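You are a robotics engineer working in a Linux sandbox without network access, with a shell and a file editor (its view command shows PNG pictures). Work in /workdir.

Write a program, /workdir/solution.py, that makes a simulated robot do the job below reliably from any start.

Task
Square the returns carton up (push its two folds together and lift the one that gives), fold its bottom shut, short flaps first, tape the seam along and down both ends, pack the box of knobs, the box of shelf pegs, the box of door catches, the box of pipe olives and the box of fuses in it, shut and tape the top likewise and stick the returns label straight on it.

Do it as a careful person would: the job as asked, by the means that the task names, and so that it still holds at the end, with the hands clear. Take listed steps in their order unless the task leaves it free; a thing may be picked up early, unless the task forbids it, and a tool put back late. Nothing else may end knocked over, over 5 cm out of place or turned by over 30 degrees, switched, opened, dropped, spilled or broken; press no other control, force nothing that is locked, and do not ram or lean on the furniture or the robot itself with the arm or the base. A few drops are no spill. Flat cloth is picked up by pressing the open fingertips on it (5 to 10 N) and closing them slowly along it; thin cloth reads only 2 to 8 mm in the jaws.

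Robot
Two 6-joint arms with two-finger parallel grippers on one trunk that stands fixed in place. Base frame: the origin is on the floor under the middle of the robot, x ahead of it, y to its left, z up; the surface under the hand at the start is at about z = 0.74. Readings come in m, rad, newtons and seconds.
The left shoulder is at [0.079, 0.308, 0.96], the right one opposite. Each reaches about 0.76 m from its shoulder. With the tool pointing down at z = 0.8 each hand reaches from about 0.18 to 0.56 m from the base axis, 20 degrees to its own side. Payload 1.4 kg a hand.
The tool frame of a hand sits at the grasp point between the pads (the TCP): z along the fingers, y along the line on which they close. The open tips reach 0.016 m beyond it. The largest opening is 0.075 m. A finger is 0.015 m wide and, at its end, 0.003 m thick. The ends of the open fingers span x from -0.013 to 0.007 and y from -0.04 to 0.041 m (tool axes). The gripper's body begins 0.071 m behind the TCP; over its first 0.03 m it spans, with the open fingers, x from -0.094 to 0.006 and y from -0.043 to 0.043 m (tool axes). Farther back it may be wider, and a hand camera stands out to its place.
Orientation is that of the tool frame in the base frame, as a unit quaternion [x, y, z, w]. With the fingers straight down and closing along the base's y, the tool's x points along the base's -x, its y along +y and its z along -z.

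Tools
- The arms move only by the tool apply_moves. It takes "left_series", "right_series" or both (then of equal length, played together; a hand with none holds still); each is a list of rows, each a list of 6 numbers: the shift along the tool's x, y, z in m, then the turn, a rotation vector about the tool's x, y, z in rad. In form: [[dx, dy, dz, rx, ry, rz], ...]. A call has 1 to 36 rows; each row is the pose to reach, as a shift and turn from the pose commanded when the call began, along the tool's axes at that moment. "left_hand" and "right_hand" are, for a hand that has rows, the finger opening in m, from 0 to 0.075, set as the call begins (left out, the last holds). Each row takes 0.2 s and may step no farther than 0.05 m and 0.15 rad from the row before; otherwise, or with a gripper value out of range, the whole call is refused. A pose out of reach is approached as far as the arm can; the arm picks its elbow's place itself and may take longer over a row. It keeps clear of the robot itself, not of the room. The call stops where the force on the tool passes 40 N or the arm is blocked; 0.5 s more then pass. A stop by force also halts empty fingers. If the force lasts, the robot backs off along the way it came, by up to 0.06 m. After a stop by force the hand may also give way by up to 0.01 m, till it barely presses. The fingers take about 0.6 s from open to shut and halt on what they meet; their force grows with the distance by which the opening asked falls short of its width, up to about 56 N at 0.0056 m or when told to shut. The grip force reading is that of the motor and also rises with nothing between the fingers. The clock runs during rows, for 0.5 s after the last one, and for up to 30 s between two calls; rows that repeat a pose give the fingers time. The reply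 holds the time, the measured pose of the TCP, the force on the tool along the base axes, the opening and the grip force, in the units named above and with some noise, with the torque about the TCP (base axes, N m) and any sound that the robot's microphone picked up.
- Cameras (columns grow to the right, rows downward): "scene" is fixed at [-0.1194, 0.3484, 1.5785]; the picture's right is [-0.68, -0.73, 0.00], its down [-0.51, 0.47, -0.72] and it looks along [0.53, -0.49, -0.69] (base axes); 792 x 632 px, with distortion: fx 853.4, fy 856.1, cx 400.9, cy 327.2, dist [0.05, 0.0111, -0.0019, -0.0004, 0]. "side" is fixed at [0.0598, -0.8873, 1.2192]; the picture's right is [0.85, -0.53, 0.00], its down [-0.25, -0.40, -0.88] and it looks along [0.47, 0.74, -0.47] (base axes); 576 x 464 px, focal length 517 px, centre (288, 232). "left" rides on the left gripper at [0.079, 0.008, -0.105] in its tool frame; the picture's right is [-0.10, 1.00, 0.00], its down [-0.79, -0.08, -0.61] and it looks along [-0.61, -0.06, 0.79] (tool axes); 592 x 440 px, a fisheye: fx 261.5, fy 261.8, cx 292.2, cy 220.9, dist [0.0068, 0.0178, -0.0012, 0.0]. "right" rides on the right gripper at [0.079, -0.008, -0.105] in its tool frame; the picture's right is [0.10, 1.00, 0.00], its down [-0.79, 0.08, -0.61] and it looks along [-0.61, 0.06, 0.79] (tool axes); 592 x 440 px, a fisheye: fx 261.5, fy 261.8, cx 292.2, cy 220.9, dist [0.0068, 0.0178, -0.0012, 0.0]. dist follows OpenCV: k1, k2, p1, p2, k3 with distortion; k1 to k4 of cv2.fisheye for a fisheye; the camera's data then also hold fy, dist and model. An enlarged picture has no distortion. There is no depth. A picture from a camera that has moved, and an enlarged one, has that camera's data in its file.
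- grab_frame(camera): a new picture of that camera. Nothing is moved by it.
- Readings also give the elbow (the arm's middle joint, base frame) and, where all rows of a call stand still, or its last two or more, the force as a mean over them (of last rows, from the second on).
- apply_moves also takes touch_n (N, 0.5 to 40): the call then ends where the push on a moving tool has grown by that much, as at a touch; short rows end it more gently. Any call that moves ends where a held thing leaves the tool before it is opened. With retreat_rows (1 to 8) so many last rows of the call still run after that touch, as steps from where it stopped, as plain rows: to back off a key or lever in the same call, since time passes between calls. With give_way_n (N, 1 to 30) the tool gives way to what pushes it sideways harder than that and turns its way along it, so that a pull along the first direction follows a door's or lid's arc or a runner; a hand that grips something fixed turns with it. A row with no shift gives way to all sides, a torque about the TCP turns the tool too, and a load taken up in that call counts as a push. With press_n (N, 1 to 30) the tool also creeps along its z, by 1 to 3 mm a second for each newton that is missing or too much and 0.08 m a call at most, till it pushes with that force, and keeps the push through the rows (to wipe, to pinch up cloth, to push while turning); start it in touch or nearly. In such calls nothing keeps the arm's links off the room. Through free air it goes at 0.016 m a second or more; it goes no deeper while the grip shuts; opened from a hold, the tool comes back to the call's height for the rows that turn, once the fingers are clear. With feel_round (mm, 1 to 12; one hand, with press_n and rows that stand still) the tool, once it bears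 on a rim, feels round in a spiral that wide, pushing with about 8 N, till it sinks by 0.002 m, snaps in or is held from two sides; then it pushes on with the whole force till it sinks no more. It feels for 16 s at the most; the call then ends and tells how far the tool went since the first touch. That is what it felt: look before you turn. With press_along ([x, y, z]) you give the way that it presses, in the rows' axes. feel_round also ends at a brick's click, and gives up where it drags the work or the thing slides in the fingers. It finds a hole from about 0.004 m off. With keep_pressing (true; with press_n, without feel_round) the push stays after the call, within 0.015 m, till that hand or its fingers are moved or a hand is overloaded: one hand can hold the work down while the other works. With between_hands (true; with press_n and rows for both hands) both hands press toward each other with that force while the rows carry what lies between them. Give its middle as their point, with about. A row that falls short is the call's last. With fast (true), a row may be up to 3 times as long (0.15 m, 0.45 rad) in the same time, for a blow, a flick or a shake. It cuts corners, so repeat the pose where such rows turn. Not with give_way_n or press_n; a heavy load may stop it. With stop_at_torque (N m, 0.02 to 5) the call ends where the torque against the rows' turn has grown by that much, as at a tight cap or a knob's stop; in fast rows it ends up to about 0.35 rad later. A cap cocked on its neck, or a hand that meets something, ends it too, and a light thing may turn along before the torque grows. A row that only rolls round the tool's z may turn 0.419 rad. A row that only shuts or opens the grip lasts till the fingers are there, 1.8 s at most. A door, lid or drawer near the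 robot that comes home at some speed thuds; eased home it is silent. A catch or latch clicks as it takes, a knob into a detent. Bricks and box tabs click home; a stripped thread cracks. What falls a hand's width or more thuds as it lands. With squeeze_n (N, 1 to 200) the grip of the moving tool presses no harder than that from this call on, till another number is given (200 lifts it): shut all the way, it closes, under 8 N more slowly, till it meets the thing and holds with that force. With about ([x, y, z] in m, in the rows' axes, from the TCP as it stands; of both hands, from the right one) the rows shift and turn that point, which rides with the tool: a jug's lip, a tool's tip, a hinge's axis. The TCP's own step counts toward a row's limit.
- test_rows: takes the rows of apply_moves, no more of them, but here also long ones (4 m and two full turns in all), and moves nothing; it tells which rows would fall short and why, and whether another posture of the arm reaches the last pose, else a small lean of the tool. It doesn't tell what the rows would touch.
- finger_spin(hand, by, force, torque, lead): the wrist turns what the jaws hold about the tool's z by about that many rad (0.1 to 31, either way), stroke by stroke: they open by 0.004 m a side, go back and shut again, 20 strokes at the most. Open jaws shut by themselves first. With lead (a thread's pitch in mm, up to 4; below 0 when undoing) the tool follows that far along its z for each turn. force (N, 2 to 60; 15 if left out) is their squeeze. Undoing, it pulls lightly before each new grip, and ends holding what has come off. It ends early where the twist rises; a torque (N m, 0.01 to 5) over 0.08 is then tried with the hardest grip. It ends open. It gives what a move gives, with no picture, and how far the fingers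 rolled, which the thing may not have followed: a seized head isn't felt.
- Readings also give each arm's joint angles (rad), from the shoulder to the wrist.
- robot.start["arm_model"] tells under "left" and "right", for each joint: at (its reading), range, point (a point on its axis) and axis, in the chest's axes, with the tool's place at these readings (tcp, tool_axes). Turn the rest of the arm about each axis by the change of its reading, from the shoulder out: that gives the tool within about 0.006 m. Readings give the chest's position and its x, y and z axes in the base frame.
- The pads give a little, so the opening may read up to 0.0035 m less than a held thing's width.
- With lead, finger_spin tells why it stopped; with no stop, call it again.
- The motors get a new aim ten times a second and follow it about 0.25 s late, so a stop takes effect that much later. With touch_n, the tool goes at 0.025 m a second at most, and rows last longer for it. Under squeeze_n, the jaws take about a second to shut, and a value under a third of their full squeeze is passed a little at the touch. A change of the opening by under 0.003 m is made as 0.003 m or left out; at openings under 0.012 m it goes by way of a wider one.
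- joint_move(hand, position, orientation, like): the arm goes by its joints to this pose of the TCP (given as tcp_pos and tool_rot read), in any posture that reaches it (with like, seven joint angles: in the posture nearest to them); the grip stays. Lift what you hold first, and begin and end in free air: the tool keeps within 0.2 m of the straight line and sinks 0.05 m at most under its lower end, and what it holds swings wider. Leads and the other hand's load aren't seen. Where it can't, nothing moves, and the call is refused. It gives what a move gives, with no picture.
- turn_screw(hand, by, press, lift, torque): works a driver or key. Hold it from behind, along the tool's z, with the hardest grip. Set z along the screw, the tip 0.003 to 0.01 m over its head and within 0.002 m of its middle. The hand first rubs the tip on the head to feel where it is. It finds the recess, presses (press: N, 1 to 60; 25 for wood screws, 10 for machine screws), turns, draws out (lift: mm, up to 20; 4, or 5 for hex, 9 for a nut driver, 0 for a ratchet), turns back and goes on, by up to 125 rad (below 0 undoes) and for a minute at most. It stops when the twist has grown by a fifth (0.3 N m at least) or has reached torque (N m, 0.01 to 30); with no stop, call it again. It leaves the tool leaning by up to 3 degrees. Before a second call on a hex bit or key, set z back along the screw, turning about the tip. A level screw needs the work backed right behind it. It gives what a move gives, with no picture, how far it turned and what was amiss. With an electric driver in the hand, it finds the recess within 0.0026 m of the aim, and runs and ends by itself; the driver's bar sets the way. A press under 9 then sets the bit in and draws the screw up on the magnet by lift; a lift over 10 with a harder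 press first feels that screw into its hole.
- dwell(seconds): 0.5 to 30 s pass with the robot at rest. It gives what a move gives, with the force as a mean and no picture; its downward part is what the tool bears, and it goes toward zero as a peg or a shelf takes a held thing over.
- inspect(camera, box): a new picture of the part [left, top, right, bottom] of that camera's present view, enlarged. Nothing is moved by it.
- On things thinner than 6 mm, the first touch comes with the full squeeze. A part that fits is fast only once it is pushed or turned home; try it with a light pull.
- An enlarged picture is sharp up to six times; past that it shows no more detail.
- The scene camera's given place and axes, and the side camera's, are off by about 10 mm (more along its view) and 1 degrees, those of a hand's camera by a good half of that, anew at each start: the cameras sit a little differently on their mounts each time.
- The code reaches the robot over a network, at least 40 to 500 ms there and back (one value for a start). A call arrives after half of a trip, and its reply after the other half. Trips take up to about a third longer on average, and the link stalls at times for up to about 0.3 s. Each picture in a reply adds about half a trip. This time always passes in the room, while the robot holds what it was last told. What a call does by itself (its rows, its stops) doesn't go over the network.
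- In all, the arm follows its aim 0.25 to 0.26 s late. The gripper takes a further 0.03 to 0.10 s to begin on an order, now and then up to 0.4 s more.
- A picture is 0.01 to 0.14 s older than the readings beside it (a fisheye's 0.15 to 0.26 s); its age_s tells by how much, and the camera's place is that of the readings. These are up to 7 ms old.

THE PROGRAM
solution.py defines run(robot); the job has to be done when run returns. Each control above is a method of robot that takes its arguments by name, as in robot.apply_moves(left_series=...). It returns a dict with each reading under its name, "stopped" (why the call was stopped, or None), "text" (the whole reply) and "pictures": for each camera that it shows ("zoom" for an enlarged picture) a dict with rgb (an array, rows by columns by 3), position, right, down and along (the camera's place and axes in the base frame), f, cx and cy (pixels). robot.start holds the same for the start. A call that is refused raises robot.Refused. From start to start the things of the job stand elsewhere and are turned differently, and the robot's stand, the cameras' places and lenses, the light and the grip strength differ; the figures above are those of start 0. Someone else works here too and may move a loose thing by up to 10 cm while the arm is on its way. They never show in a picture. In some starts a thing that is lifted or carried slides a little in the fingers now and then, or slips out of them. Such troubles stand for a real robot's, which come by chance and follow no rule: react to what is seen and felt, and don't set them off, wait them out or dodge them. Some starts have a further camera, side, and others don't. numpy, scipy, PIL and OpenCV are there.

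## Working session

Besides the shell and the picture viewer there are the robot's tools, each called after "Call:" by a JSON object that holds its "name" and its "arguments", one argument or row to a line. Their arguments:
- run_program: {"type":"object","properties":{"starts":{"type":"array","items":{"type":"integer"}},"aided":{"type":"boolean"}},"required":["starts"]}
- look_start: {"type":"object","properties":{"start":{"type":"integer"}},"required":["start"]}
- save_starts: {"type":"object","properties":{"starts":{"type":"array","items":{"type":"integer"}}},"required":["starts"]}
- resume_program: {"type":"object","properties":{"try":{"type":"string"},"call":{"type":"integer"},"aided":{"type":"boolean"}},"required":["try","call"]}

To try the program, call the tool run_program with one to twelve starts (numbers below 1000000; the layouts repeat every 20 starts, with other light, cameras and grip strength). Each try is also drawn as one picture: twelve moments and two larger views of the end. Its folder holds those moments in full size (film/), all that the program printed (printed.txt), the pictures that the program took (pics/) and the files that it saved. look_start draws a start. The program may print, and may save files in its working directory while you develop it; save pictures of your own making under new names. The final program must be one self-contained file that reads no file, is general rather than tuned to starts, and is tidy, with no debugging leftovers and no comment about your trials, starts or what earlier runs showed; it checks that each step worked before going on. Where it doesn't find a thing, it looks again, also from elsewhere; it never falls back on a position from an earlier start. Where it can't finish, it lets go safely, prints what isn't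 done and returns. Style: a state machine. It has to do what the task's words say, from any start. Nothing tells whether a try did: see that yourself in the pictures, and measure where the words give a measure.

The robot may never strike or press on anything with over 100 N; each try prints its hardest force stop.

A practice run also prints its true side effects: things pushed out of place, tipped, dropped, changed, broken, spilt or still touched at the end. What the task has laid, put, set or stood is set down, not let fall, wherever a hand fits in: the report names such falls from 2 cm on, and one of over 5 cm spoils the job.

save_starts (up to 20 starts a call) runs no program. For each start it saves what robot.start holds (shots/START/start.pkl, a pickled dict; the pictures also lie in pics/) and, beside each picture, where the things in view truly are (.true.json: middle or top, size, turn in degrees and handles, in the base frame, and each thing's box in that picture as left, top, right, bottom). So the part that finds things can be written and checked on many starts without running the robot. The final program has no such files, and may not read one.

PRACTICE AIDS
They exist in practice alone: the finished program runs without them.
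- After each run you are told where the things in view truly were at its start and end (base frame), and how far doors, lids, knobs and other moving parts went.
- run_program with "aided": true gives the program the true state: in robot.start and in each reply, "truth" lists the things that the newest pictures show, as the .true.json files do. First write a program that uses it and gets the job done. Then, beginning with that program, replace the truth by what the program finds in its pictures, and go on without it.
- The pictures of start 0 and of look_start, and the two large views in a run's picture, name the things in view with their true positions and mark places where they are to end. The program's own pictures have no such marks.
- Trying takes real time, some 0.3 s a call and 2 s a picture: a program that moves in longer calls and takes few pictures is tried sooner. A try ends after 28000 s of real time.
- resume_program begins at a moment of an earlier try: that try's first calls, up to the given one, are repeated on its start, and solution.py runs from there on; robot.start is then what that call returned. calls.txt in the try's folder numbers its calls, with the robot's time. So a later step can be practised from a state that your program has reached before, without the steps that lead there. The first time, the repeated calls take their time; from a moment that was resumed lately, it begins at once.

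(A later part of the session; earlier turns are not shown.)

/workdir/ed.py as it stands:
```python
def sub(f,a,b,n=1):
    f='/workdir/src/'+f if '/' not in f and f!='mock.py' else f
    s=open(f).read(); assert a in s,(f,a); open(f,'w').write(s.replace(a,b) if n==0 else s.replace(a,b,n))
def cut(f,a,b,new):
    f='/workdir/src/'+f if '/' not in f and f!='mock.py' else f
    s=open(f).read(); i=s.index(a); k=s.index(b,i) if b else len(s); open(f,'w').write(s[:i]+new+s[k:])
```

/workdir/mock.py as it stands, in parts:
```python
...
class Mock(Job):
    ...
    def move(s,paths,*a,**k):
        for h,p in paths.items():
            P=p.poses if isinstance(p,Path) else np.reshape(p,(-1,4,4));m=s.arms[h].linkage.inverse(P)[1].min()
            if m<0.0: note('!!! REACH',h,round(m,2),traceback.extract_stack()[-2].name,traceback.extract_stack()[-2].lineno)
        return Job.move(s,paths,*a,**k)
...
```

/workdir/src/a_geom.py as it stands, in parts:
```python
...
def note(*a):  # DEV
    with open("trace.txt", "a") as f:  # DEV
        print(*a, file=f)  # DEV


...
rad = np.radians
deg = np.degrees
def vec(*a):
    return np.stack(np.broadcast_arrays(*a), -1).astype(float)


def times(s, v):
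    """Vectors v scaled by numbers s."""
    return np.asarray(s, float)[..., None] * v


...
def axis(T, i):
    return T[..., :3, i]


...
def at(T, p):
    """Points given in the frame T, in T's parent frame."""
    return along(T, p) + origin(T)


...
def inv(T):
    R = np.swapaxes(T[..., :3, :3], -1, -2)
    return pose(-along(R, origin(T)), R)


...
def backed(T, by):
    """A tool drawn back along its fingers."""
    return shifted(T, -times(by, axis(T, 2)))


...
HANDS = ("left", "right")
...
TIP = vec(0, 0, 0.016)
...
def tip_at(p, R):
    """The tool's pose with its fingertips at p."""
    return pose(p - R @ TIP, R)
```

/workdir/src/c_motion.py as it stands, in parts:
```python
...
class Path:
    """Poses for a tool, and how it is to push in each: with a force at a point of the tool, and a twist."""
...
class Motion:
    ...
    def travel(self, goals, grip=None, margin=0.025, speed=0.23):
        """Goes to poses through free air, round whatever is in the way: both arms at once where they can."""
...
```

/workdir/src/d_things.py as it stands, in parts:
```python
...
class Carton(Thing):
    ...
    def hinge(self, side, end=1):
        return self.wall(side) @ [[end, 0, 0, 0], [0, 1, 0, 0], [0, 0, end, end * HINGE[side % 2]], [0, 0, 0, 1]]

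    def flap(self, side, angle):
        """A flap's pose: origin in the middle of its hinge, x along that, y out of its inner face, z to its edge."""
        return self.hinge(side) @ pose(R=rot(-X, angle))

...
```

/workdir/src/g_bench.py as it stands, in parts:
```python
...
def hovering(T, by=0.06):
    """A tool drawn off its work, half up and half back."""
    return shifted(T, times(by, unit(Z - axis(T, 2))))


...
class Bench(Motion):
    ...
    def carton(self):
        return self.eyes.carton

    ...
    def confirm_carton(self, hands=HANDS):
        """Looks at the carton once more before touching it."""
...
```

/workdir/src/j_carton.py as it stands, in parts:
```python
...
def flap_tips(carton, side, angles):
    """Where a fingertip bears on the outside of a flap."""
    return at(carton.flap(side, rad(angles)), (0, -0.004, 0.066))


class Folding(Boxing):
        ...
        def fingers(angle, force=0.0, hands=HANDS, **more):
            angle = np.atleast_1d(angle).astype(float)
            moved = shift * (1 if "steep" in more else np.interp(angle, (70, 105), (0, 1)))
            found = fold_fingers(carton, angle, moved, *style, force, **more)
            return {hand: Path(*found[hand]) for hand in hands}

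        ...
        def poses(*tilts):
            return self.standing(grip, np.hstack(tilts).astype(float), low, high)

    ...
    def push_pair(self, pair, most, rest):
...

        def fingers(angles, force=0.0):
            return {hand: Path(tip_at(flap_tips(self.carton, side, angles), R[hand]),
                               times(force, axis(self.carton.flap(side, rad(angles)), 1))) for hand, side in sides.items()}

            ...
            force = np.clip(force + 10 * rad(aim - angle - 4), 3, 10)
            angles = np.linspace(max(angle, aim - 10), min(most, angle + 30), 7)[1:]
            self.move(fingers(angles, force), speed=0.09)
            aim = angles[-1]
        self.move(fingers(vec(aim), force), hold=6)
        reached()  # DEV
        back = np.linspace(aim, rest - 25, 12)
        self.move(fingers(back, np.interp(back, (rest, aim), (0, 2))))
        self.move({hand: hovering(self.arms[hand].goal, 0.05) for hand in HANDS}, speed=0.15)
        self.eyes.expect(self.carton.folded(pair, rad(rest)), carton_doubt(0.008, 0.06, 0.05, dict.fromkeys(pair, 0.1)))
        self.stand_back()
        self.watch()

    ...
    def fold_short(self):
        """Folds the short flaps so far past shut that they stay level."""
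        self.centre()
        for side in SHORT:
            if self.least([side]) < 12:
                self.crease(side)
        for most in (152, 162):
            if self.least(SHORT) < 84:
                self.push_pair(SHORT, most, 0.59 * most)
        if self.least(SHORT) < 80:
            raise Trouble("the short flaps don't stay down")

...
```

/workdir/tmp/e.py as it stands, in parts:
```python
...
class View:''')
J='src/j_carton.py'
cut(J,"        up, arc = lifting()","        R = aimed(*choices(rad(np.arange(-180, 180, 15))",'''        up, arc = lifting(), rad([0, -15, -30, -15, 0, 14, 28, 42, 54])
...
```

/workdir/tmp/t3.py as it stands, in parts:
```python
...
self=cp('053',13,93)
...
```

```bash
cd /workdir && cat src/c_motion.py && cat src/m_job.py
```

```text
# ----------------------------------------------------------------------------
# Moving the arms.
# ----------------------------------------------------------------------------
ROW_TIME, ROW_SHIFT, ROW_TURN, ROWS = 0.2, 0.049, 0.148, 36
SIDE = {"left": 1, "right": -1}
PARKED = {hand: pose((0.27, 0.5 * side, 1.0), aimed(0.75 * side, 0.35)) for hand, side in SIDE.items()}


class Slipped(Trouble):
    """A held thing has left the fingers."""


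class Path:
    """Poses for a tool, and how it is to push in each: with a force at a point of the tool, and a twist."""

    def __init__(self, poses, force=NOWHERE, point=TIP, twist=NOWHERE):
        self.poses = np.reshape(poses, (-1, 4, 4))
        force = np.broadcast_to(force, (len(self.poses), 3))
        self.wrench = np.hstack([force, twist + np.cross(along(self.poses, point), force)])


class Arm:
    """One arm: where it is, where it is meant to be, and what it holds."""

    def __init__(self, hand, reply):
        self.hand = hand
        self.linkage = AS_READ[hand]
        self.read(reply)
        self.rest()
        self.let_go()

    def read(self, reply):
        R = Rotation.from_quat(reply[self.hand + "_tool_rot"]).as_matrix()
        self.reported = pose(reply[self.hand + "_tcp_pos"], R)
        self.readings = AS_READ[self.hand].inverse(self.reported)[0]
        self.angles = reply[self.hand + "_joint angles"]
        self.width = reply[self.hand + "_gripper_width"]

    def rest(self):
        """Takes the present posture for the one that is commanded."""
        self.meant = self.sent = self.readings
        self.wrench, self.trend, self.trim = np.zeros((3, 6))

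    def take(self, weight, middle, balls=NO_BALLS):
        self.weight, self.middle, self.held = weight, middle, balls

    def let_go(self):
        self.take(0.0, NOWHERE)

    @property
    def joints(self):
        """The readings, less what the joints give under the present load."""
        return self.readings - self.linkage.give * (self.sent - self.readings)

    @property
    def now(self):
        return self.linkage.forward(self.joints)

    @property
    def goal(self):
        return self.linkage.forward(self.meant)

    def balls(self, Q=None, width=None):
        return self.linkage.balls(self.joints if Q is None else Q, self.width if width is None else width, self.held)

    def bearing(self, poses, wrench):
        """The postures for some poses, and those to command so that the soft joints hold them under load."""
        Q = self.linkage.inverse(poses)[0]
        load = np.concatenate(np.broadcast_arrays(Z, np.cross(along(poses, self.middle), Z)), -1) * self.weight
        return Q, Q + self.linkage.torques(Q, wrench + load) * (1 + self.linkage.give) / STIFFNESS

    def strain(self, poses, loaded):
        """How far commanded postures lie ahead of their poses, as a share of what an arm bears for long."""
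        distance, angle = gap(self.linkage.forward(loaded), poses)
        return np.maximum(distance / 0.12, angle / 0.42)

    def commands(self, poses, wrench, brief=False):
        """The postures to command for a row of poses, each joint led by as much as friction holds it back."""
        (Q, loaded), trends = self.bearing(poses, wrench), []
        if not brief:
            loaded = Q + times(1 / np.maximum(self.strain(poses, loaded), 1), loaded - Q)
        for step in np.diff(np.vstack([self.meant, Q]), axis=0):
            self.trend = np.clip(self.trend + step / 0.006, -1, 1)
            trends.append(self.trend)
        self.meant, self.wrench = Q[-1], wrench[-1]
        return np.clip(loaded + FRICTION_LAG * trends + self.trim, JOINT_LOW, JOINT_HIGH)


class Motion:
    """Plans free ways for the two arms, and turns poses in the base frame into rows."""

    def __init__(self, robot):
        self.robot = robot
        self.arms = {hand: Arm(hand, robot.start) for hand in HANDS}
        self.room = dict(FIXTURES)
        self.heard = []

    def read(self, reply):
        for arm in self.arms.values():
            arm.read(reply)
        self.heard += [sound.strip() for sound in str(reply.get("heard") or "").split(",") if sound]
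        self.reply = reply  # DEV
        return reply

    def blocks(self, but=()):
        return [b for name, blocks in self.room.items() if name not in but for b in blocks]

    def rate(self, hand, poses, width=0.0, but=(), solid=(), held=NO_BALLS, wrench=None, **exempt):
        """How well an arm can take each row of poses: about its least gap, in m, or below zero."""
        arm = self.arms[hand]
        Q, spare = arm.linkage.inverse(poses)
        if wrench is not None:
            loaded = arm.bearing(poses, wrench)[1]
            spare = np.minimum(spare, 0.05 + np.minimum(loaded - JOINT_LOW, JOINT_HIGH - loaded).min(-1))
        spare = np.atleast_1d(spare.min(-1))
        score, reached = spare - 1, spare > 0.04
        if reached.any():
            balls = arm.linkage.balls(Q.reshape(-1, *Q.shape[-2:])[reached], width, held)
            gaps = gaps_of(balls, [*self.blocks(but), *solid], **exempt)
            score[reached] = np.minimum(gaps.min(-1), 0.08 * spare[reached])
        return score

    def move(self, paths, speed=0.1, turn=0.7, grip=None, hold=0, brief=False, **options):
        """Takes each hand of paths through its poses, all in step, and sets the grips that are named."""
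        paths = {hand: path if isinstance(path, Path) else Path(path) for hand, path in paths.items()}
        count = max([len(path.poses) for path in paths.values()] + [1])
        ways, lengths = {}, np.zeros(count)
        for hand in {*paths, *(grip or ())}:
            arm = self.arms[hand]
            poses, wrench = arm.goal[None], arm.wrench[None]
            if hand in paths:
                poses, wrench = np.concatenate([poses, paths[hand].poses]), np.vstack([wrench, paths[hand].wrench])
            index = np.minimum(np.arange(count + 1), len(poses) - 1)
            ways[hand] = poses[index], wrench[index]
            told = arm.linkage.forward(arm.bearing(*ways[hand])[1])
            distance, angle = gap(told[:-1], told[1:])
            lengths = np.max([lengths, distance / (speed * ROW_TIME), angle / (turn * ROW_TIME)], 0)
        marks = np.concatenate([[0], np.cumsum(lengths + 1e-6)])
        stops = [0] + [marks[i + 1] for i in range(count) if i == count - 1 or lengths[i:i + 2].max() > 1]
        rows = np.concatenate([np.linspace(a, b, math.ceil(b - a) + 1)[1:] for a, b in zip(stops, stops[1:])])
        place = np.interp(np.pad(rows, (0, hold), "edge"), marks, np.arange(count + 1))
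        i = np.minimum(place.astype(int), count - 1)
        s = place - i
        self.send({hand: self.arms[hand].commands(between(poses[i], poses[i + 1], s),
                                                  wrench[i] + times(s, wrench[i + 1] - wrench[i]), brief)
                   for hand, (poses, wrench) in ways.items()}, grip, **options)

    def send(self, postures, grip=None, **options):
        """Plays rows of postures, with more of them between those that lie too far apart."""
        postures = {hand: np.vstack([self.arms[hand].sent, Q]) for hand, Q in postures.items()}
        while True:
            poses = {hand: AS_READ[hand].forward(Q) for hand, Q in postures.items()}
            steps = [np.maximum(*np.divide(gap(T[:-1], T[1:]), [[ROW_SHIFT], [ROW_TURN]])) for T in poses.values()]
            long = np.flatnonzero(np.max(steps, 0) > 1)
            if not len(long):
                break
            postures = {hand: np.insert(Q, long + 1, (Q[long] + Q[long + 1]) / 2, 0) for hand, Q in postures.items()}
        call = {hand + "_hand": float(np.clip(width, 0, OPEN)) for hand, width in (grip or {}).items()}
        first = 0
        while first < len(steps[0]):
            rows = {hand: inv(T[first]) @ T[first + 1:first + 1 + ROWS] for hand, T in poses.items()}
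            wide = np.max([gap(S, pose())[1] for S in rows.values()], 0) > 2.6
            n = int(np.argmax(wide)) if wide.any() else len(wide)
            for hand, S in rows.items():
                call[hand + "_series"] = np.hstack([origin(S), rotvec(S[:, :3, :3])])[:n].round(6).tolist()
            reply = self.read(self.robot.apply_moves(**call, **options))
            first, call = first + n, {}
            for hand, Q in postures.items():
                self.arms[hand].sent = Q[first]
            self.trace(postures, first == len(steps[0]))  # DEV
            self.check(reply, postures)

    def check(self, reply, hands):
        """Raises Trouble if a call was cut short, with the commanded poses known again."""
        short = [key for key in reply if key.startswith(("left hand", "right hand"))]
        if not reply["stopped"] and not short:
            return
        for hand in sorted(HANDS, key=lambda hand: hand in hands):
            self.anchor(self.arms[hand])
        why = reply["stopped"] or short[0]
        raise (Slipped if "left the tool" in why else Trouble)(why.split(";")[0])

    def anchor(self, arm):
        """Commands an arm to stay where it is."""
        arm.rest()
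        turn = Rotation.from_matrix(arm.reported[:3, :3]).as_quat()
        try:
            self.read(self.robot.joint_move(hand=arm.hand, position=origin(arm.reported).tolist(),
                                            orientation=turn.tolist(), like=arm.angles))
        except self.robot.Refused:
            arm.rest()

    def grip(self, widths, hold=2, **options):
        self.move({}, grip=widths, hold=hold, **options)

    def off_course(self, hand):
        arm = self.arms[hand]
        return origin(arm.now) - origin(arm.goal)

    def settle(self, *hands, within=0.002):
        """Takes up what the joints' friction has left of the way to the poses that are meant.
        A hand that is farther off has met something, and is left as it is."""
        for most in (0.014, 0.022, 0.022):
            postures = {}
            for arm in map(self.arms.get, hands):
                distance, angle = gap(arm.now, arm.goal)
                if within < max(distance, 0.1 * angle) < most:
                    left = np.clip(arm.meant - arm.joints, -0.06, 0.06)
                    trend = np.where(np.abs(left) > 0.002, np.sign(left), arm.trend)
                    arm.trim = arm.trim + np.where(trend * arm.trend > 0, left, 0)
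                    arm.trend = trend
                    postures[arm.hand] = arm.commands(arm.goal[None], arm.wrench[None]).repeat(2, 0)
            if not postures:
                return
            self.send(postures)
            hands, within = list(postures), 1.4 * within

    def way(self, hand, T, width, other, margin):
        """Postures along a free way to a pose, with the other arm in the posture given, if any; or None."""
        arm, solid = self.arms[hand], self.blocks()
        partner = None if other is None else self.arms[OTHER[hand]].balls(other)
        goal = np.clip(arm.linkage.inverse(T)[0], JOINT_LOW, JOINT_HIGH)
        if gaps_of(arm.balls(goal, width), [], other=partner) < 0.002:
            return None

        def gaps(Q):
            out = dot(arm.linkage.chain(Q)[0][..., 4, :] - SHOULDER[hand], heading(Q[..., 0]))
            return np.minimum(out - 0.03, gaps_of(arm.balls(Q, width), solid, other=partner))

        return route(arm.meant, goal, gaps, margin)

    def ways(self, goals, widths, margin):
        """A free way for each hand, if they go one after the other; or None."""
        orders = [list(goals), list(goals)[::-1]][:len(goals)]
        for order, margin in [(order, m) for m in (margin, margin / 2, margin / 5) for order in orders]:
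            ways, other = {}, self.arms[OTHER[order[0]]].joints
            for hand in order:
                ways[hand] = self.way(hand, goals[hand], widths[hand], other, margin)
                if ways[hand] is None:
                    break
                other = ways[hand][-1]
            else:
                return ways
        for hand in goals: note("  no way", hand, origin(self.arms[hand].now).round(2), origin(goals[hand]).round(2), "other", origin(self.arms[OTHER[hand]].now).round(2), [(n, round(float(gaps_of(self.arms[hand].balls(Q, widths[hand]), b)), 3)) for Q in (self.arms[hand].meant, self.arms[hand].linkage.inverse(goals[hand])[0]) for n, b in self.room.items() if gaps_of(self.arms[hand].balls(Q, widths[hand]), b) < 0.01], [round(float(gaps_of(self.arms[hand].balls(Q, widths[hand]), [], other=self.arms[OTHER[hand]].balls())), 3) for Q in (self.arms[hand].meant, self.arms[hand].linkage.inverse(goals[hand])[0])])  # DEV
        return None

    def travel(self, goals, grip=None, margin=0.025, speed=0.23):
        """Goes to poses through free air, round whatever is in the way: both arms at once where they can."""
        grip = grip or {}
        widths = {hand: max(self.arms[hand].width, grip.get(hand, 0)) for hand in goals}
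        ways = self.ways(goals, widths, margin)
        if ways is None and len(goals) == 2 and goals is not PARKED:
            self.travel(PARKED)
            ways = self.ways(goals, widths, margin)
        if ways is None:
            raise Trouble("an arm finds no free way")
        turns = [{hand: Q} for hand, Q in ways.items()]
        if len(ways) == 2:
            count = max(map(len, ways.values()))
            both = {hand: ndimage.zoom(Q, (count / len(Q), 1), order=1, mode="nearest") for hand, Q in ways.items()}
            left, right = (self.arms[hand].balls(both[hand], widths[hand]) for hand in HANDS)
            if off_balls(*left, *right).min() > margin:
                turns = [both]
        for postures in turns:
            for hand in postures:
                self.arms[hand].trim = np.zeros(6)
            self.move({hand: self.arms[hand].linkage.forward(Q) for hand, Q in postures.items()}, speed, 0.68,
                      {hand: grip[hand] for hand in postures if hand in grip}, hold=1)

    def calls(self):  # DEV
        return getattr(self.robot, "_n", 1) - 1 + getattr(self, "base", 0)  # DEV

    def trace(self, hands, last):  # DEV
        reply = self.reply  # DEV
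        s = f"[{self.calls()}] t={reply['time_s']:.1f}"  # DEV
        for h in sorted(hands):  # DEV
            arm = self.arms[h]  # DEV
            e = (origin(arm.now) - origin(arm.goal)) * 1000 * last  # DEV
            a = deg(gap(arm.now, arm.goal)[1]) * last  # DEV
            s += f" {h[0]} p={(origin(arm.now) * 1000).round().astype(int).tolist()} e={e.round().astype(int).tolist()} a={a:.0f} F={np.round(reply[h + '_force']).astype(int).tolist()} w={arm.width * 1000:.0f}{'/%.0f' % reply[h + '_gripper_force'] if reply[h + '_gripper_force'] > 3 and arm.width > 0.0009 else ''}".replace(", ", ",")  # DEV
        s += "".join(f" | {k}: {v}" for k, v in reply.items() if v and not k.startswith(("left_", "right_", "chest", "text", "time_s", "pictures", "truth", "arm_model", "stops so", "stopped in")) and "joints allow" not in k)  # DEV
        note("   ", s[:300])  # DEV


# ----------------------------------------------------------------------------
# The job.
# ----------------------------------------------------------------------------
class State(enum.IntEnum):
    (SURVEY, CLEAR, SQUARE, STAND, BOTTOM_SHORT, BOTTOM_LONG, BOTTOM_TAPE, TURN, PACK,
     TOP_SHORT, TOP_LONG, TOP_TAPE, STOW, PEEL, LAY, PRESS, DONE) = range(17)


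AIMS = ("find the things", "make room for the carton", "square the carton up", "stand it on end",
        "fold the bottom's short flaps", "fold the bottom's long flaps", "tape the bottom", "turn the carton over",
        "pack the boxes", "fold the top's short flaps", "fold the top's long flaps", "tape the top",
        "put the tape gun back", "peel the label off", "lay it on the carton", "press it on")
TRIES = 5


class Job(Labelling):
    """Each state's step returns the state to go to, or None for the next one. A step that meets trouble is
    backed out of and tried again from what is seen then."""

    def __init__(self, robot):
        super().__init__(robot)
        self.state = State.SURVEY
        self.tries = dict.fromkeys(State, 0)
        self.packed = {}
        self.label_is, self.label_plan = "fed", None

    @property
    def site(self):
        return self.top_site if self.state >= State.TURN else self.bottom_site

    def steps(self):
        return {State.SURVEY: self.survey, State.CLEAR: self.clear, State.SQUARE: self.square, State.STAND: self.stand,
                State.BOTTOM_SHORT: self.fold_short, State.BOTTOM_LONG: self.fold_long, State.BOTTOM_TAPE: self.seal,
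                State.TURN: self.turn, State.PACK: self.pack_next,
                State.TOP_SHORT: self.fold_short, State.TOP_LONG: self.fold_long, State.TOP_TAPE: self.seal,
                State.STOW: self.stow_gun, State.PEEL: self.peel_label, State.LAY: self.lay_label, State.PRESS: self.press_label}

    def run(self):
        while self.state is not State.DONE:
            if self.checkpoint(): return  # DEV
            try:
                self.state = self.steps()[self.state]() or State(self.state + 1)
            except (Trouble, self.robot.Refused) as trouble:
                print(f"While trying to {AIMS[self.state]}: {trouble}.")
                note("!!! TROUBLE", self.state.name, trouble)  # DEV
                self.tries[self.state] += 1
                self.recover()
                if self.tries[self.state] >= TRIES:
                    return print("Not done:", "; ".join(AIMS[self.state:]) + ".")
                self.state = self.fall_back()
        self.checkpoint()  # DEV
        print("The carton is packed, taped and labelled.")

    def fall_back(self):
        """The state that suits the carton as it is seen after some trouble."""
        if self.state in (State.SQUARE, State.STAND) and self.carton.corner < rad(45):
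            return State.CLEAR
        if self.state in (State.STAND, State.BOTTOM_SHORT, State.BOTTOM_LONG):
            return max(self.state, State.BOTTOM_SHORT) if self.on_end() else State.STAND
        if self.state >= State.PEEL:
            return {"fed": State.PEEL, "held": State.LAY, "laid": State.PRESS}[self.label_is]
        return self.state

    def clear(self):
        self.bottom_site, self.top_site = self.choose_site(BOTTOM_SITES, 0.16), self.choose_site(TOP_SITES, 0.1)
        self.make_room(self.keep_out(), open_carton(self.top_site))

    def seal(self):
        self.tape()
        if not self.check_tape():
            if self.tries[self.state] < 2:
                raise Trouble("the tape has gaps")
            print("The tape may still have gaps.")

    def turn(self):
        if self.least(LONG) > 70:
            self.eyes.expect(self.carton.folded(range(4), SHUT).upended(), carton_doubt(0.003, 0.015))
        if not self.on_end():
            self.turn_over()
        if not self.on_end():
            raise Trouble("the carton isn't upright")

    def pack_next(self):
        waiting = [name for name in BOXES if name not in self.packed]
        if waiting:
            self.centre()
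            self.pack(waiting[0])
            return State.PACK

    def recover(self):
        """Takes the load off both hands, sets down what they hold, stands back and looks."""
        for step in (self.ease_off, self.set_down, self.look_again):
            try:
                step()
            except (Trouble, self.robot.Refused) as trouble:
                note("!!! in recovery", step.__name__, trouble)  # DEV
                print(f"While backing off: {trouble}.")

    def ease_off(self):
        self.move({hand: arm.now for hand, arm in self.arms.items()})
        empty = [hand for hand in HANDS if hand not in self.holding and not (hand == "left" and self.label_is == "held")]
        self.grip({hand: max(self.arms[hand].width, 0.03) for hand in empty if self.arms[hand].width > 0.0009} or {"left": self.arms["left"].width})
        for hand, arm in self.arms.items():
            if gaps_of(arm.balls(), self.blocks()) < 0.02:
                ways = chained(backed(arm.now, 0.05), hovering(arm.now, 0.06), raised(arm.now, 0.06))[:, None]
                self.move({hand: ways[np.argmax(self.rate(hand, ways, arm.width, held=arm.held))]})

    def set_down(self):
        for hand, (name, grip, width) in list(self.holding.items()):
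            if self.arms[hand].width < width - 0.008:
                del self.holding[hand]
                self.arms[hand].let_go()
                self.things[name] = self.things[name].placed(level(self.arms[hand].now @ inv(grip), origin(self.things[name].T)[2]))
                self.find(name)
            else:
                self.put(hand, self.things[name].T, min(OPEN, width + 0.024))

    def look_again(self):
        if self.state is not State.SURVEY:
            self.eyes.loosen(carton_doubt(0.008, 0.06, 0.04, dict.fromkeys(range(4), 0.1)))
            self.stand_back()
            self.watch()


def run(robot):
    Job(robot).run()
```

```bash
cd /workdir && cat > tmp/e1.py <<'EOF'
from ed import *
f='src/j_carton.py'
cut(f,'''        def fingers(angles, force=0.0):
            return {hand: Path(tip_at(flap_tips(self.carton, side, angles), R[hand]),''','''        self.move({hand: hovering(self.arms[hand].goal, 0.05) for hand in HANDS}, speed=0.15)''','''        def fingers(angles, forces=(0.0, 0.0)):
            return {hand: Path(tip_at(flap_tips(self.carton, side, angles), R[hand]),
                               times(force, axis(self.carton.flap(side, rad(angles)), 1)))
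                    for (hand, side), force in zip(sides.items(), forces)}

        def reached():
            _, y, z = np.transpose([at(inv(self.carton.hinge(side)) @ self.arms[hand].now, TIP) for hand, side in sides.items()])
            note("    tips", (deg(np.arctan2(y, z)) + 3.5).round(), np.hypot(y, z).round(3))  # DEV
            return deg(np.arctan2(y, z)) + 3.5

        self.travel({hand: backed(path.poses[0], 0.045) for hand, path in fingers(vec(start)).items()}, dict.fromkeys(HANDS, 0))
        self.confirm_carton()
        self.move(fingers(vec(start)))
        aim, angle, forces = start, np.full(2, start), np.full(2, 4.0)
        for _ in range(12):
            before, angle = angle, reached()
            stalled = (aim == most) & (angle < before + 2) & ((angle > most - 10) | (forces > 9))
            if np.all((angle > most - 4) | stalled):
                break
            forces = np.clip(forces + 10 * rad(aim - angle - 4), 2, 10)
            angles = np.linspace(min(max(angle.min(), aim - 10), most), min(most, angle.min() + 30), 7)[1:]
            self.move(fingers(angles, forces), speed=0.09)
            aim = angles[-1]
        self.move(fingers(vec(aim), forces), hold=6)
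        reached()  # DEV
        back = np.linspace(aim, rest - 25, 12)
        self.move(fingers(back, [np.interp(back, (rest, aim), (0, 2))] * 2))
''')
sub(f,'for most in (152, 162):','for most in (149, 160):')
EOF
./py tmp/e1.py; cat ed.py; sed -n '/def push_pair/,/def least/p' src/j_carton.py
```

```text
def sub(f,a,b,n=1):
    f='/workdir/src/'+f if '/' not in f and f!='mock.py' else f
    s=open(f).read(); assert a in s,(f,a); open(f,'w').write(s.replace(a,b) if n==0 else s.replace(a,b,n))
def cut(f,a,b,new):
    f='/workdir/src/'+f if '/' not in f and f!='mock.py' else f
    s=open(f).read(); i=s.index(a); k=s.index(b,i) if b else len(s); open(f,'w').write(s[:i]+new+s[k:])
    def push_pair(self, pair, most, rest):
        """Pushes two opposite flaps in together, to some angle (degrees), and lets them spring back."""
        start = deg(min(self.carton.flaps[1, side] for side in pair)) - 12
        sides = dict(zip(HANDS, sorted(pair, key=lambda side: -origin(self.carton.wall(side))[1])))
        score, R = self.plan_push(sides, np.linspace(start, min(most, 135), 4))
        best(np.array([score + 0.004]), "push two flaps in")

        def fingers(angles, forces=(0.0, 0.0)):
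            return {hand: Path(tip_at(flap_tips(self.carton, side, angles), R[hand]),
                               times(force, axis(self.carton.flap(side, rad(angles)), 1)))
                    for (hand, side), force in zip(sides.items(), forces)}

        def reached():
            _, y, z = np.transpose([at(inv(self.carton.hinge(side)) @ self.arms[hand].now, TIP) for hand, side in sides.items()])
            note("    tips", (deg(np.arctan2(y, z)) + 3.5).round(), np.hypot(y, z).round(3))  # DEV
            return deg(np.arctan2(y, z)) + 3.5

        self.travel({hand: backed(path.poses[0], 0.045) for hand, path in fingers(vec(start)).items()}, dict.fromkeys(HANDS, 0))
        self.confirm_carton()
        self.move(fingers(vec(start)))
        aim, angle, forces = start, np.full(2, start), np.full(2, 4.0)
        for _ in range(12):
            before, angle = angle, reached()
            stalled = (aim == most) & (angle < before + 2) & ((angle > most - 10) | (forces > 9))
            if np.all((angle > most - 4) | stalled):
                break
            forces = np.clip(forces + 10 * rad(aim - angle - 4), 2, 10)
            angles = np.linspace(min(max(angle.min(), aim - 10), most), min(most, angle.min() + 30), 7)[1:]
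            self.move(fingers(angles, forces), speed=0.09)
            aim = angles[-1]
        self.move(fingers(vec(aim), forces), hold=6)
        reached()  # DEV
        back = np.linspace(aim, rest - 25, 12)
        self.move(fingers(back, [np.interp(back, (rest, aim), (0, 2))] * 2))
        self.move({hand: hovering(self.arms[hand].goal, 0.05) for hand in HANDS}, speed=0.15)
        self.eyes.expect(self.carton.folded(pair, rad(rest)), carton_doubt(0.008, 0.06, 0.05, dict.fromkeys(pair, 0.1)))
        self.stand_back()
        self.watch()

    def least(self, pair):
```

```bash
cd /workdir && cat src/z_dev.py && cat mk.sh && ./mk.sh "TRIES=3" && timeout 300 python3 mock.py 3 2>&1 | tail -5
```

```text
# ---- development only -------------------------------------------------------
np.set_printoptions(suppress=True, linewidth=200)
def dev_start():
    m = re.search(r"start(\d+)", os.getcwd()); return int(m.group(1)) if m else -1
def plain(o):
    if isinstance(o, enum.Enum): return ("@enum", o.name)
    if isinstance(o, dict): return ("@dict", [(plain(k), plain(v)) for k, v in o.items()])
    if isinstance(o, (list, tuple)): return ("@list" if isinstance(o, list) else "@tuple", [plain(v) for v in o])
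    if globals().get(type(o).__name__) is type(o) and type(o).__name__ != "Rotation":
        return ("@obj", type(o).__name__, {k: plain(v) for k, v in o.__dict__.items() if k not in ("robot", "motion", "tone", "rgb", "views_seen", "reply", "last", "truth") and not (k == "arms" and isinstance(o, Eyes))})
    return o
def unplain(o):
    if not isinstance(o, tuple): return o
    if o[0] == "@enum": return State[o[1].replace("LABEL", "PEEL")]
    if o[0] == "@dict": return {unplain(k): unplain(v) for k, v in o[1]}
    if o[0] == "@obj":
        x = object.__new__(globals()[o[1]]); x.__dict__.update({k: unplain(v) for k, v in o[2].items()}); return x
    return (list if o[0] == "@list" else tuple)(unplain(v) for v in o[1])
def dev_truth(self):
    T = getattr(self.eyes, "truth", {})
    c = T.get("returns carton")
    if not c: return ""
    return f" TRUE {c['centre']} yaw {c['yaw']} tilt {c['tilt']} " + " ".join("".join(w[0] for w in n.split()[2:]) + f"={t['now']:.0f}" for n, t in T.items() if "now" in t and "carton" in n and abs(t["now"]) > 3)
def show(self, label, views, fit):
    if fit is None: return note(f"  see {label}: nothing")
    t = fit.thing
    s = f"  see {label} [{self.calls()}] {'+'.join(v.camera[:2] for v in views)} share {fit.share:.2f} m {fit.merit:.2f} n {fit.count} " + "/".join(f"{(m > 0.3).mean():.2f}" if len(m) else "-" for m in fit.met)
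    if isinstance(t, Carton):
        s += f" p {origin(t.T).round(3)} wall {origin(t.wall(3)).round(3)} yaw {deg(yaw_of(axis(t.T, 0))):.1f} up {axis(t.T, 2)[2]:.2f} corner {deg(t.corner):.0f} flaps {[round(deg(t.flaps[1, k])) for k in range(4)]}" + ("" if label in ("learn", "flat") else dev_truth(self))
    else:
        s += f" p {at(t.T, GUN_MIDDLE if isinstance(t, Gun) else NOWHERE).round(3)} yaw {deg(yaw_of(axis(t.T, 0))):.1f}"
        for n, k in getattr(self.eyes, "truth", {}).items():
            if n.split()[-1] in label.split() and "carton" not in n: s += f" TRUE {k.get('centre')} {k.get('yaw')} {k.get('tilt')}"
    note(s)
    os.makedirs("see", exist_ok=True)
    name = f"see/{self.calls():04d}_{len(os.listdir('see')):03d}_{label.split(' shown')[0].replace(' ', '_')}"
    shown = [v for v in views if True][-4:] if len(views) != len(fit.cameras) else views
    ims = []
    for v in views[:16]:
        match = [T for T in fit.cameras if gap(T, v.T)[0] < 0.06 and gap(T, v.T)[1] < 0.25]
        if not match: continue
        T0, v.T = v.T, min(match, key=lambda T: gap(T, v.T)[0] + gap(T, v.T)[1])
        im = v.rgb.copy(); O = Outline(v, t, self.screens("carton") if isinstance(t, Carton) else (), spacing=6)
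        for p, k in zip(O.uv, O.met()): cv2.circle(im, tuple((p * 16).astype(int)), 18, (0, 255, 0) if k > 0.3 else (255, 0, 255), -1, cv2.LINE_AA, 4)
        v.T = T0
        ims.append(cv2.resize(im, (528, 420), interpolation=cv2.INTER_AREA))
    if ims: cv2.imwrite(name + ".jpg", np.hstack(ims[:4])[:, :, ::-1])
    if len(views) <= 4:
        with open(name + ".pkl", "wb") as f:
            pickle.dump({"job": plain(self), "views": plain(views), "fit": plain(t), "images": [cv2.imencode(".jpg", v.rgb, [cv2.IMWRITE_JPEG_QUALITY, 97, cv2.IMWRITE_JPEG_SAMPLING_FACTOR, cv2.IMWRITE_JPEG_SAMPLING_FACTOR_444])[1] for v in views]}, f)
def checkpoint(self):
    t = getattr(self, "reply", self.robot.start)["time_s"]
    note(f"=== {self.state.name} call {self.calls()} t={t:.1f} real {time.time() - T_REAL:.0f}")
    with open(f"cp_{self.calls():04d}_{self.state.name}.pkl", "wb") as f: pickle.dump({"t": t, "call": self.calls(), "job": plain(self)}, f)
    return self.state.name in STOP
def dump(self, views):
    with open("survey.pkl", "wb") as f:
        pickle.dump({"job": plain(self), "views": plain(views), "images": [cv2.imencode(".jpg", v.rgb, [cv2.IMWRITE_JPEG_QUALITY, 97, cv2.IMWRITE_JPEG_SAMPLING_FACTOR, cv2.IMWRITE_JPEG_SAMPLING_FACTOR_444])[1] for v in views]}, f)
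    if DUMP_ONLY: raise SystemExit
Job.show, Job.checkpoint, Job.dump = show, checkpoint, dump
T_REAL = time.time()
def revive(data, robot):
    job = unplain(data); job.robot = robot; job.eyes.motion, job.eyes.arms = job, job.arms
    return job
def run(robot):
    import traceback
    robot.no_side = dev_start() // 20 % 2 == 1 and NO_SIDE
    job = None
    if robot.start["time_s"] > 0:
        found = []
        for f in glob.glob(f"/workdir/runs/{RESUME}*_start{dev_start()}/cp_*.pkl"):
            call = int(os.path.basename(f).split("_")[1])
            try: t = [float(l.split()[1]) for l in open(os.path.dirname(f) + "/calls.txt") if l.split()[0] == str(call)]
            except OSError: continue
            if t and abs(t[0] - robot.start["time_s"]) < 2.5: found.append(f)
        f = max(found); d = pickle.load(open(f, "rb"))
        job = revive(d["job"], robot); job.base = d["call"]; job.tries = dict.fromkeys(State, 0); note("resumed", f)
    else: job = Job(robot)
    try: (EXPERIMENT or Job.run)(job)
    except SystemExit: pass
    except Exception: note("!!! CRASH", traceback.format_exc()); raise
STOP, NO_SIDE, EXPERIMENT, RESUME, DUMP_ONLY = (), True, None, "", False
#!/bin/bash
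# mk.sh ['python lines to append']  -> solution.py = library + dev helpers + settings
cd /workdir; cat src/*.py > solution.py; printf '%s\n' "$@" >> solution.py; python3 -m py_compile solution.py
3 The carton is packed, taped and labelled.
```

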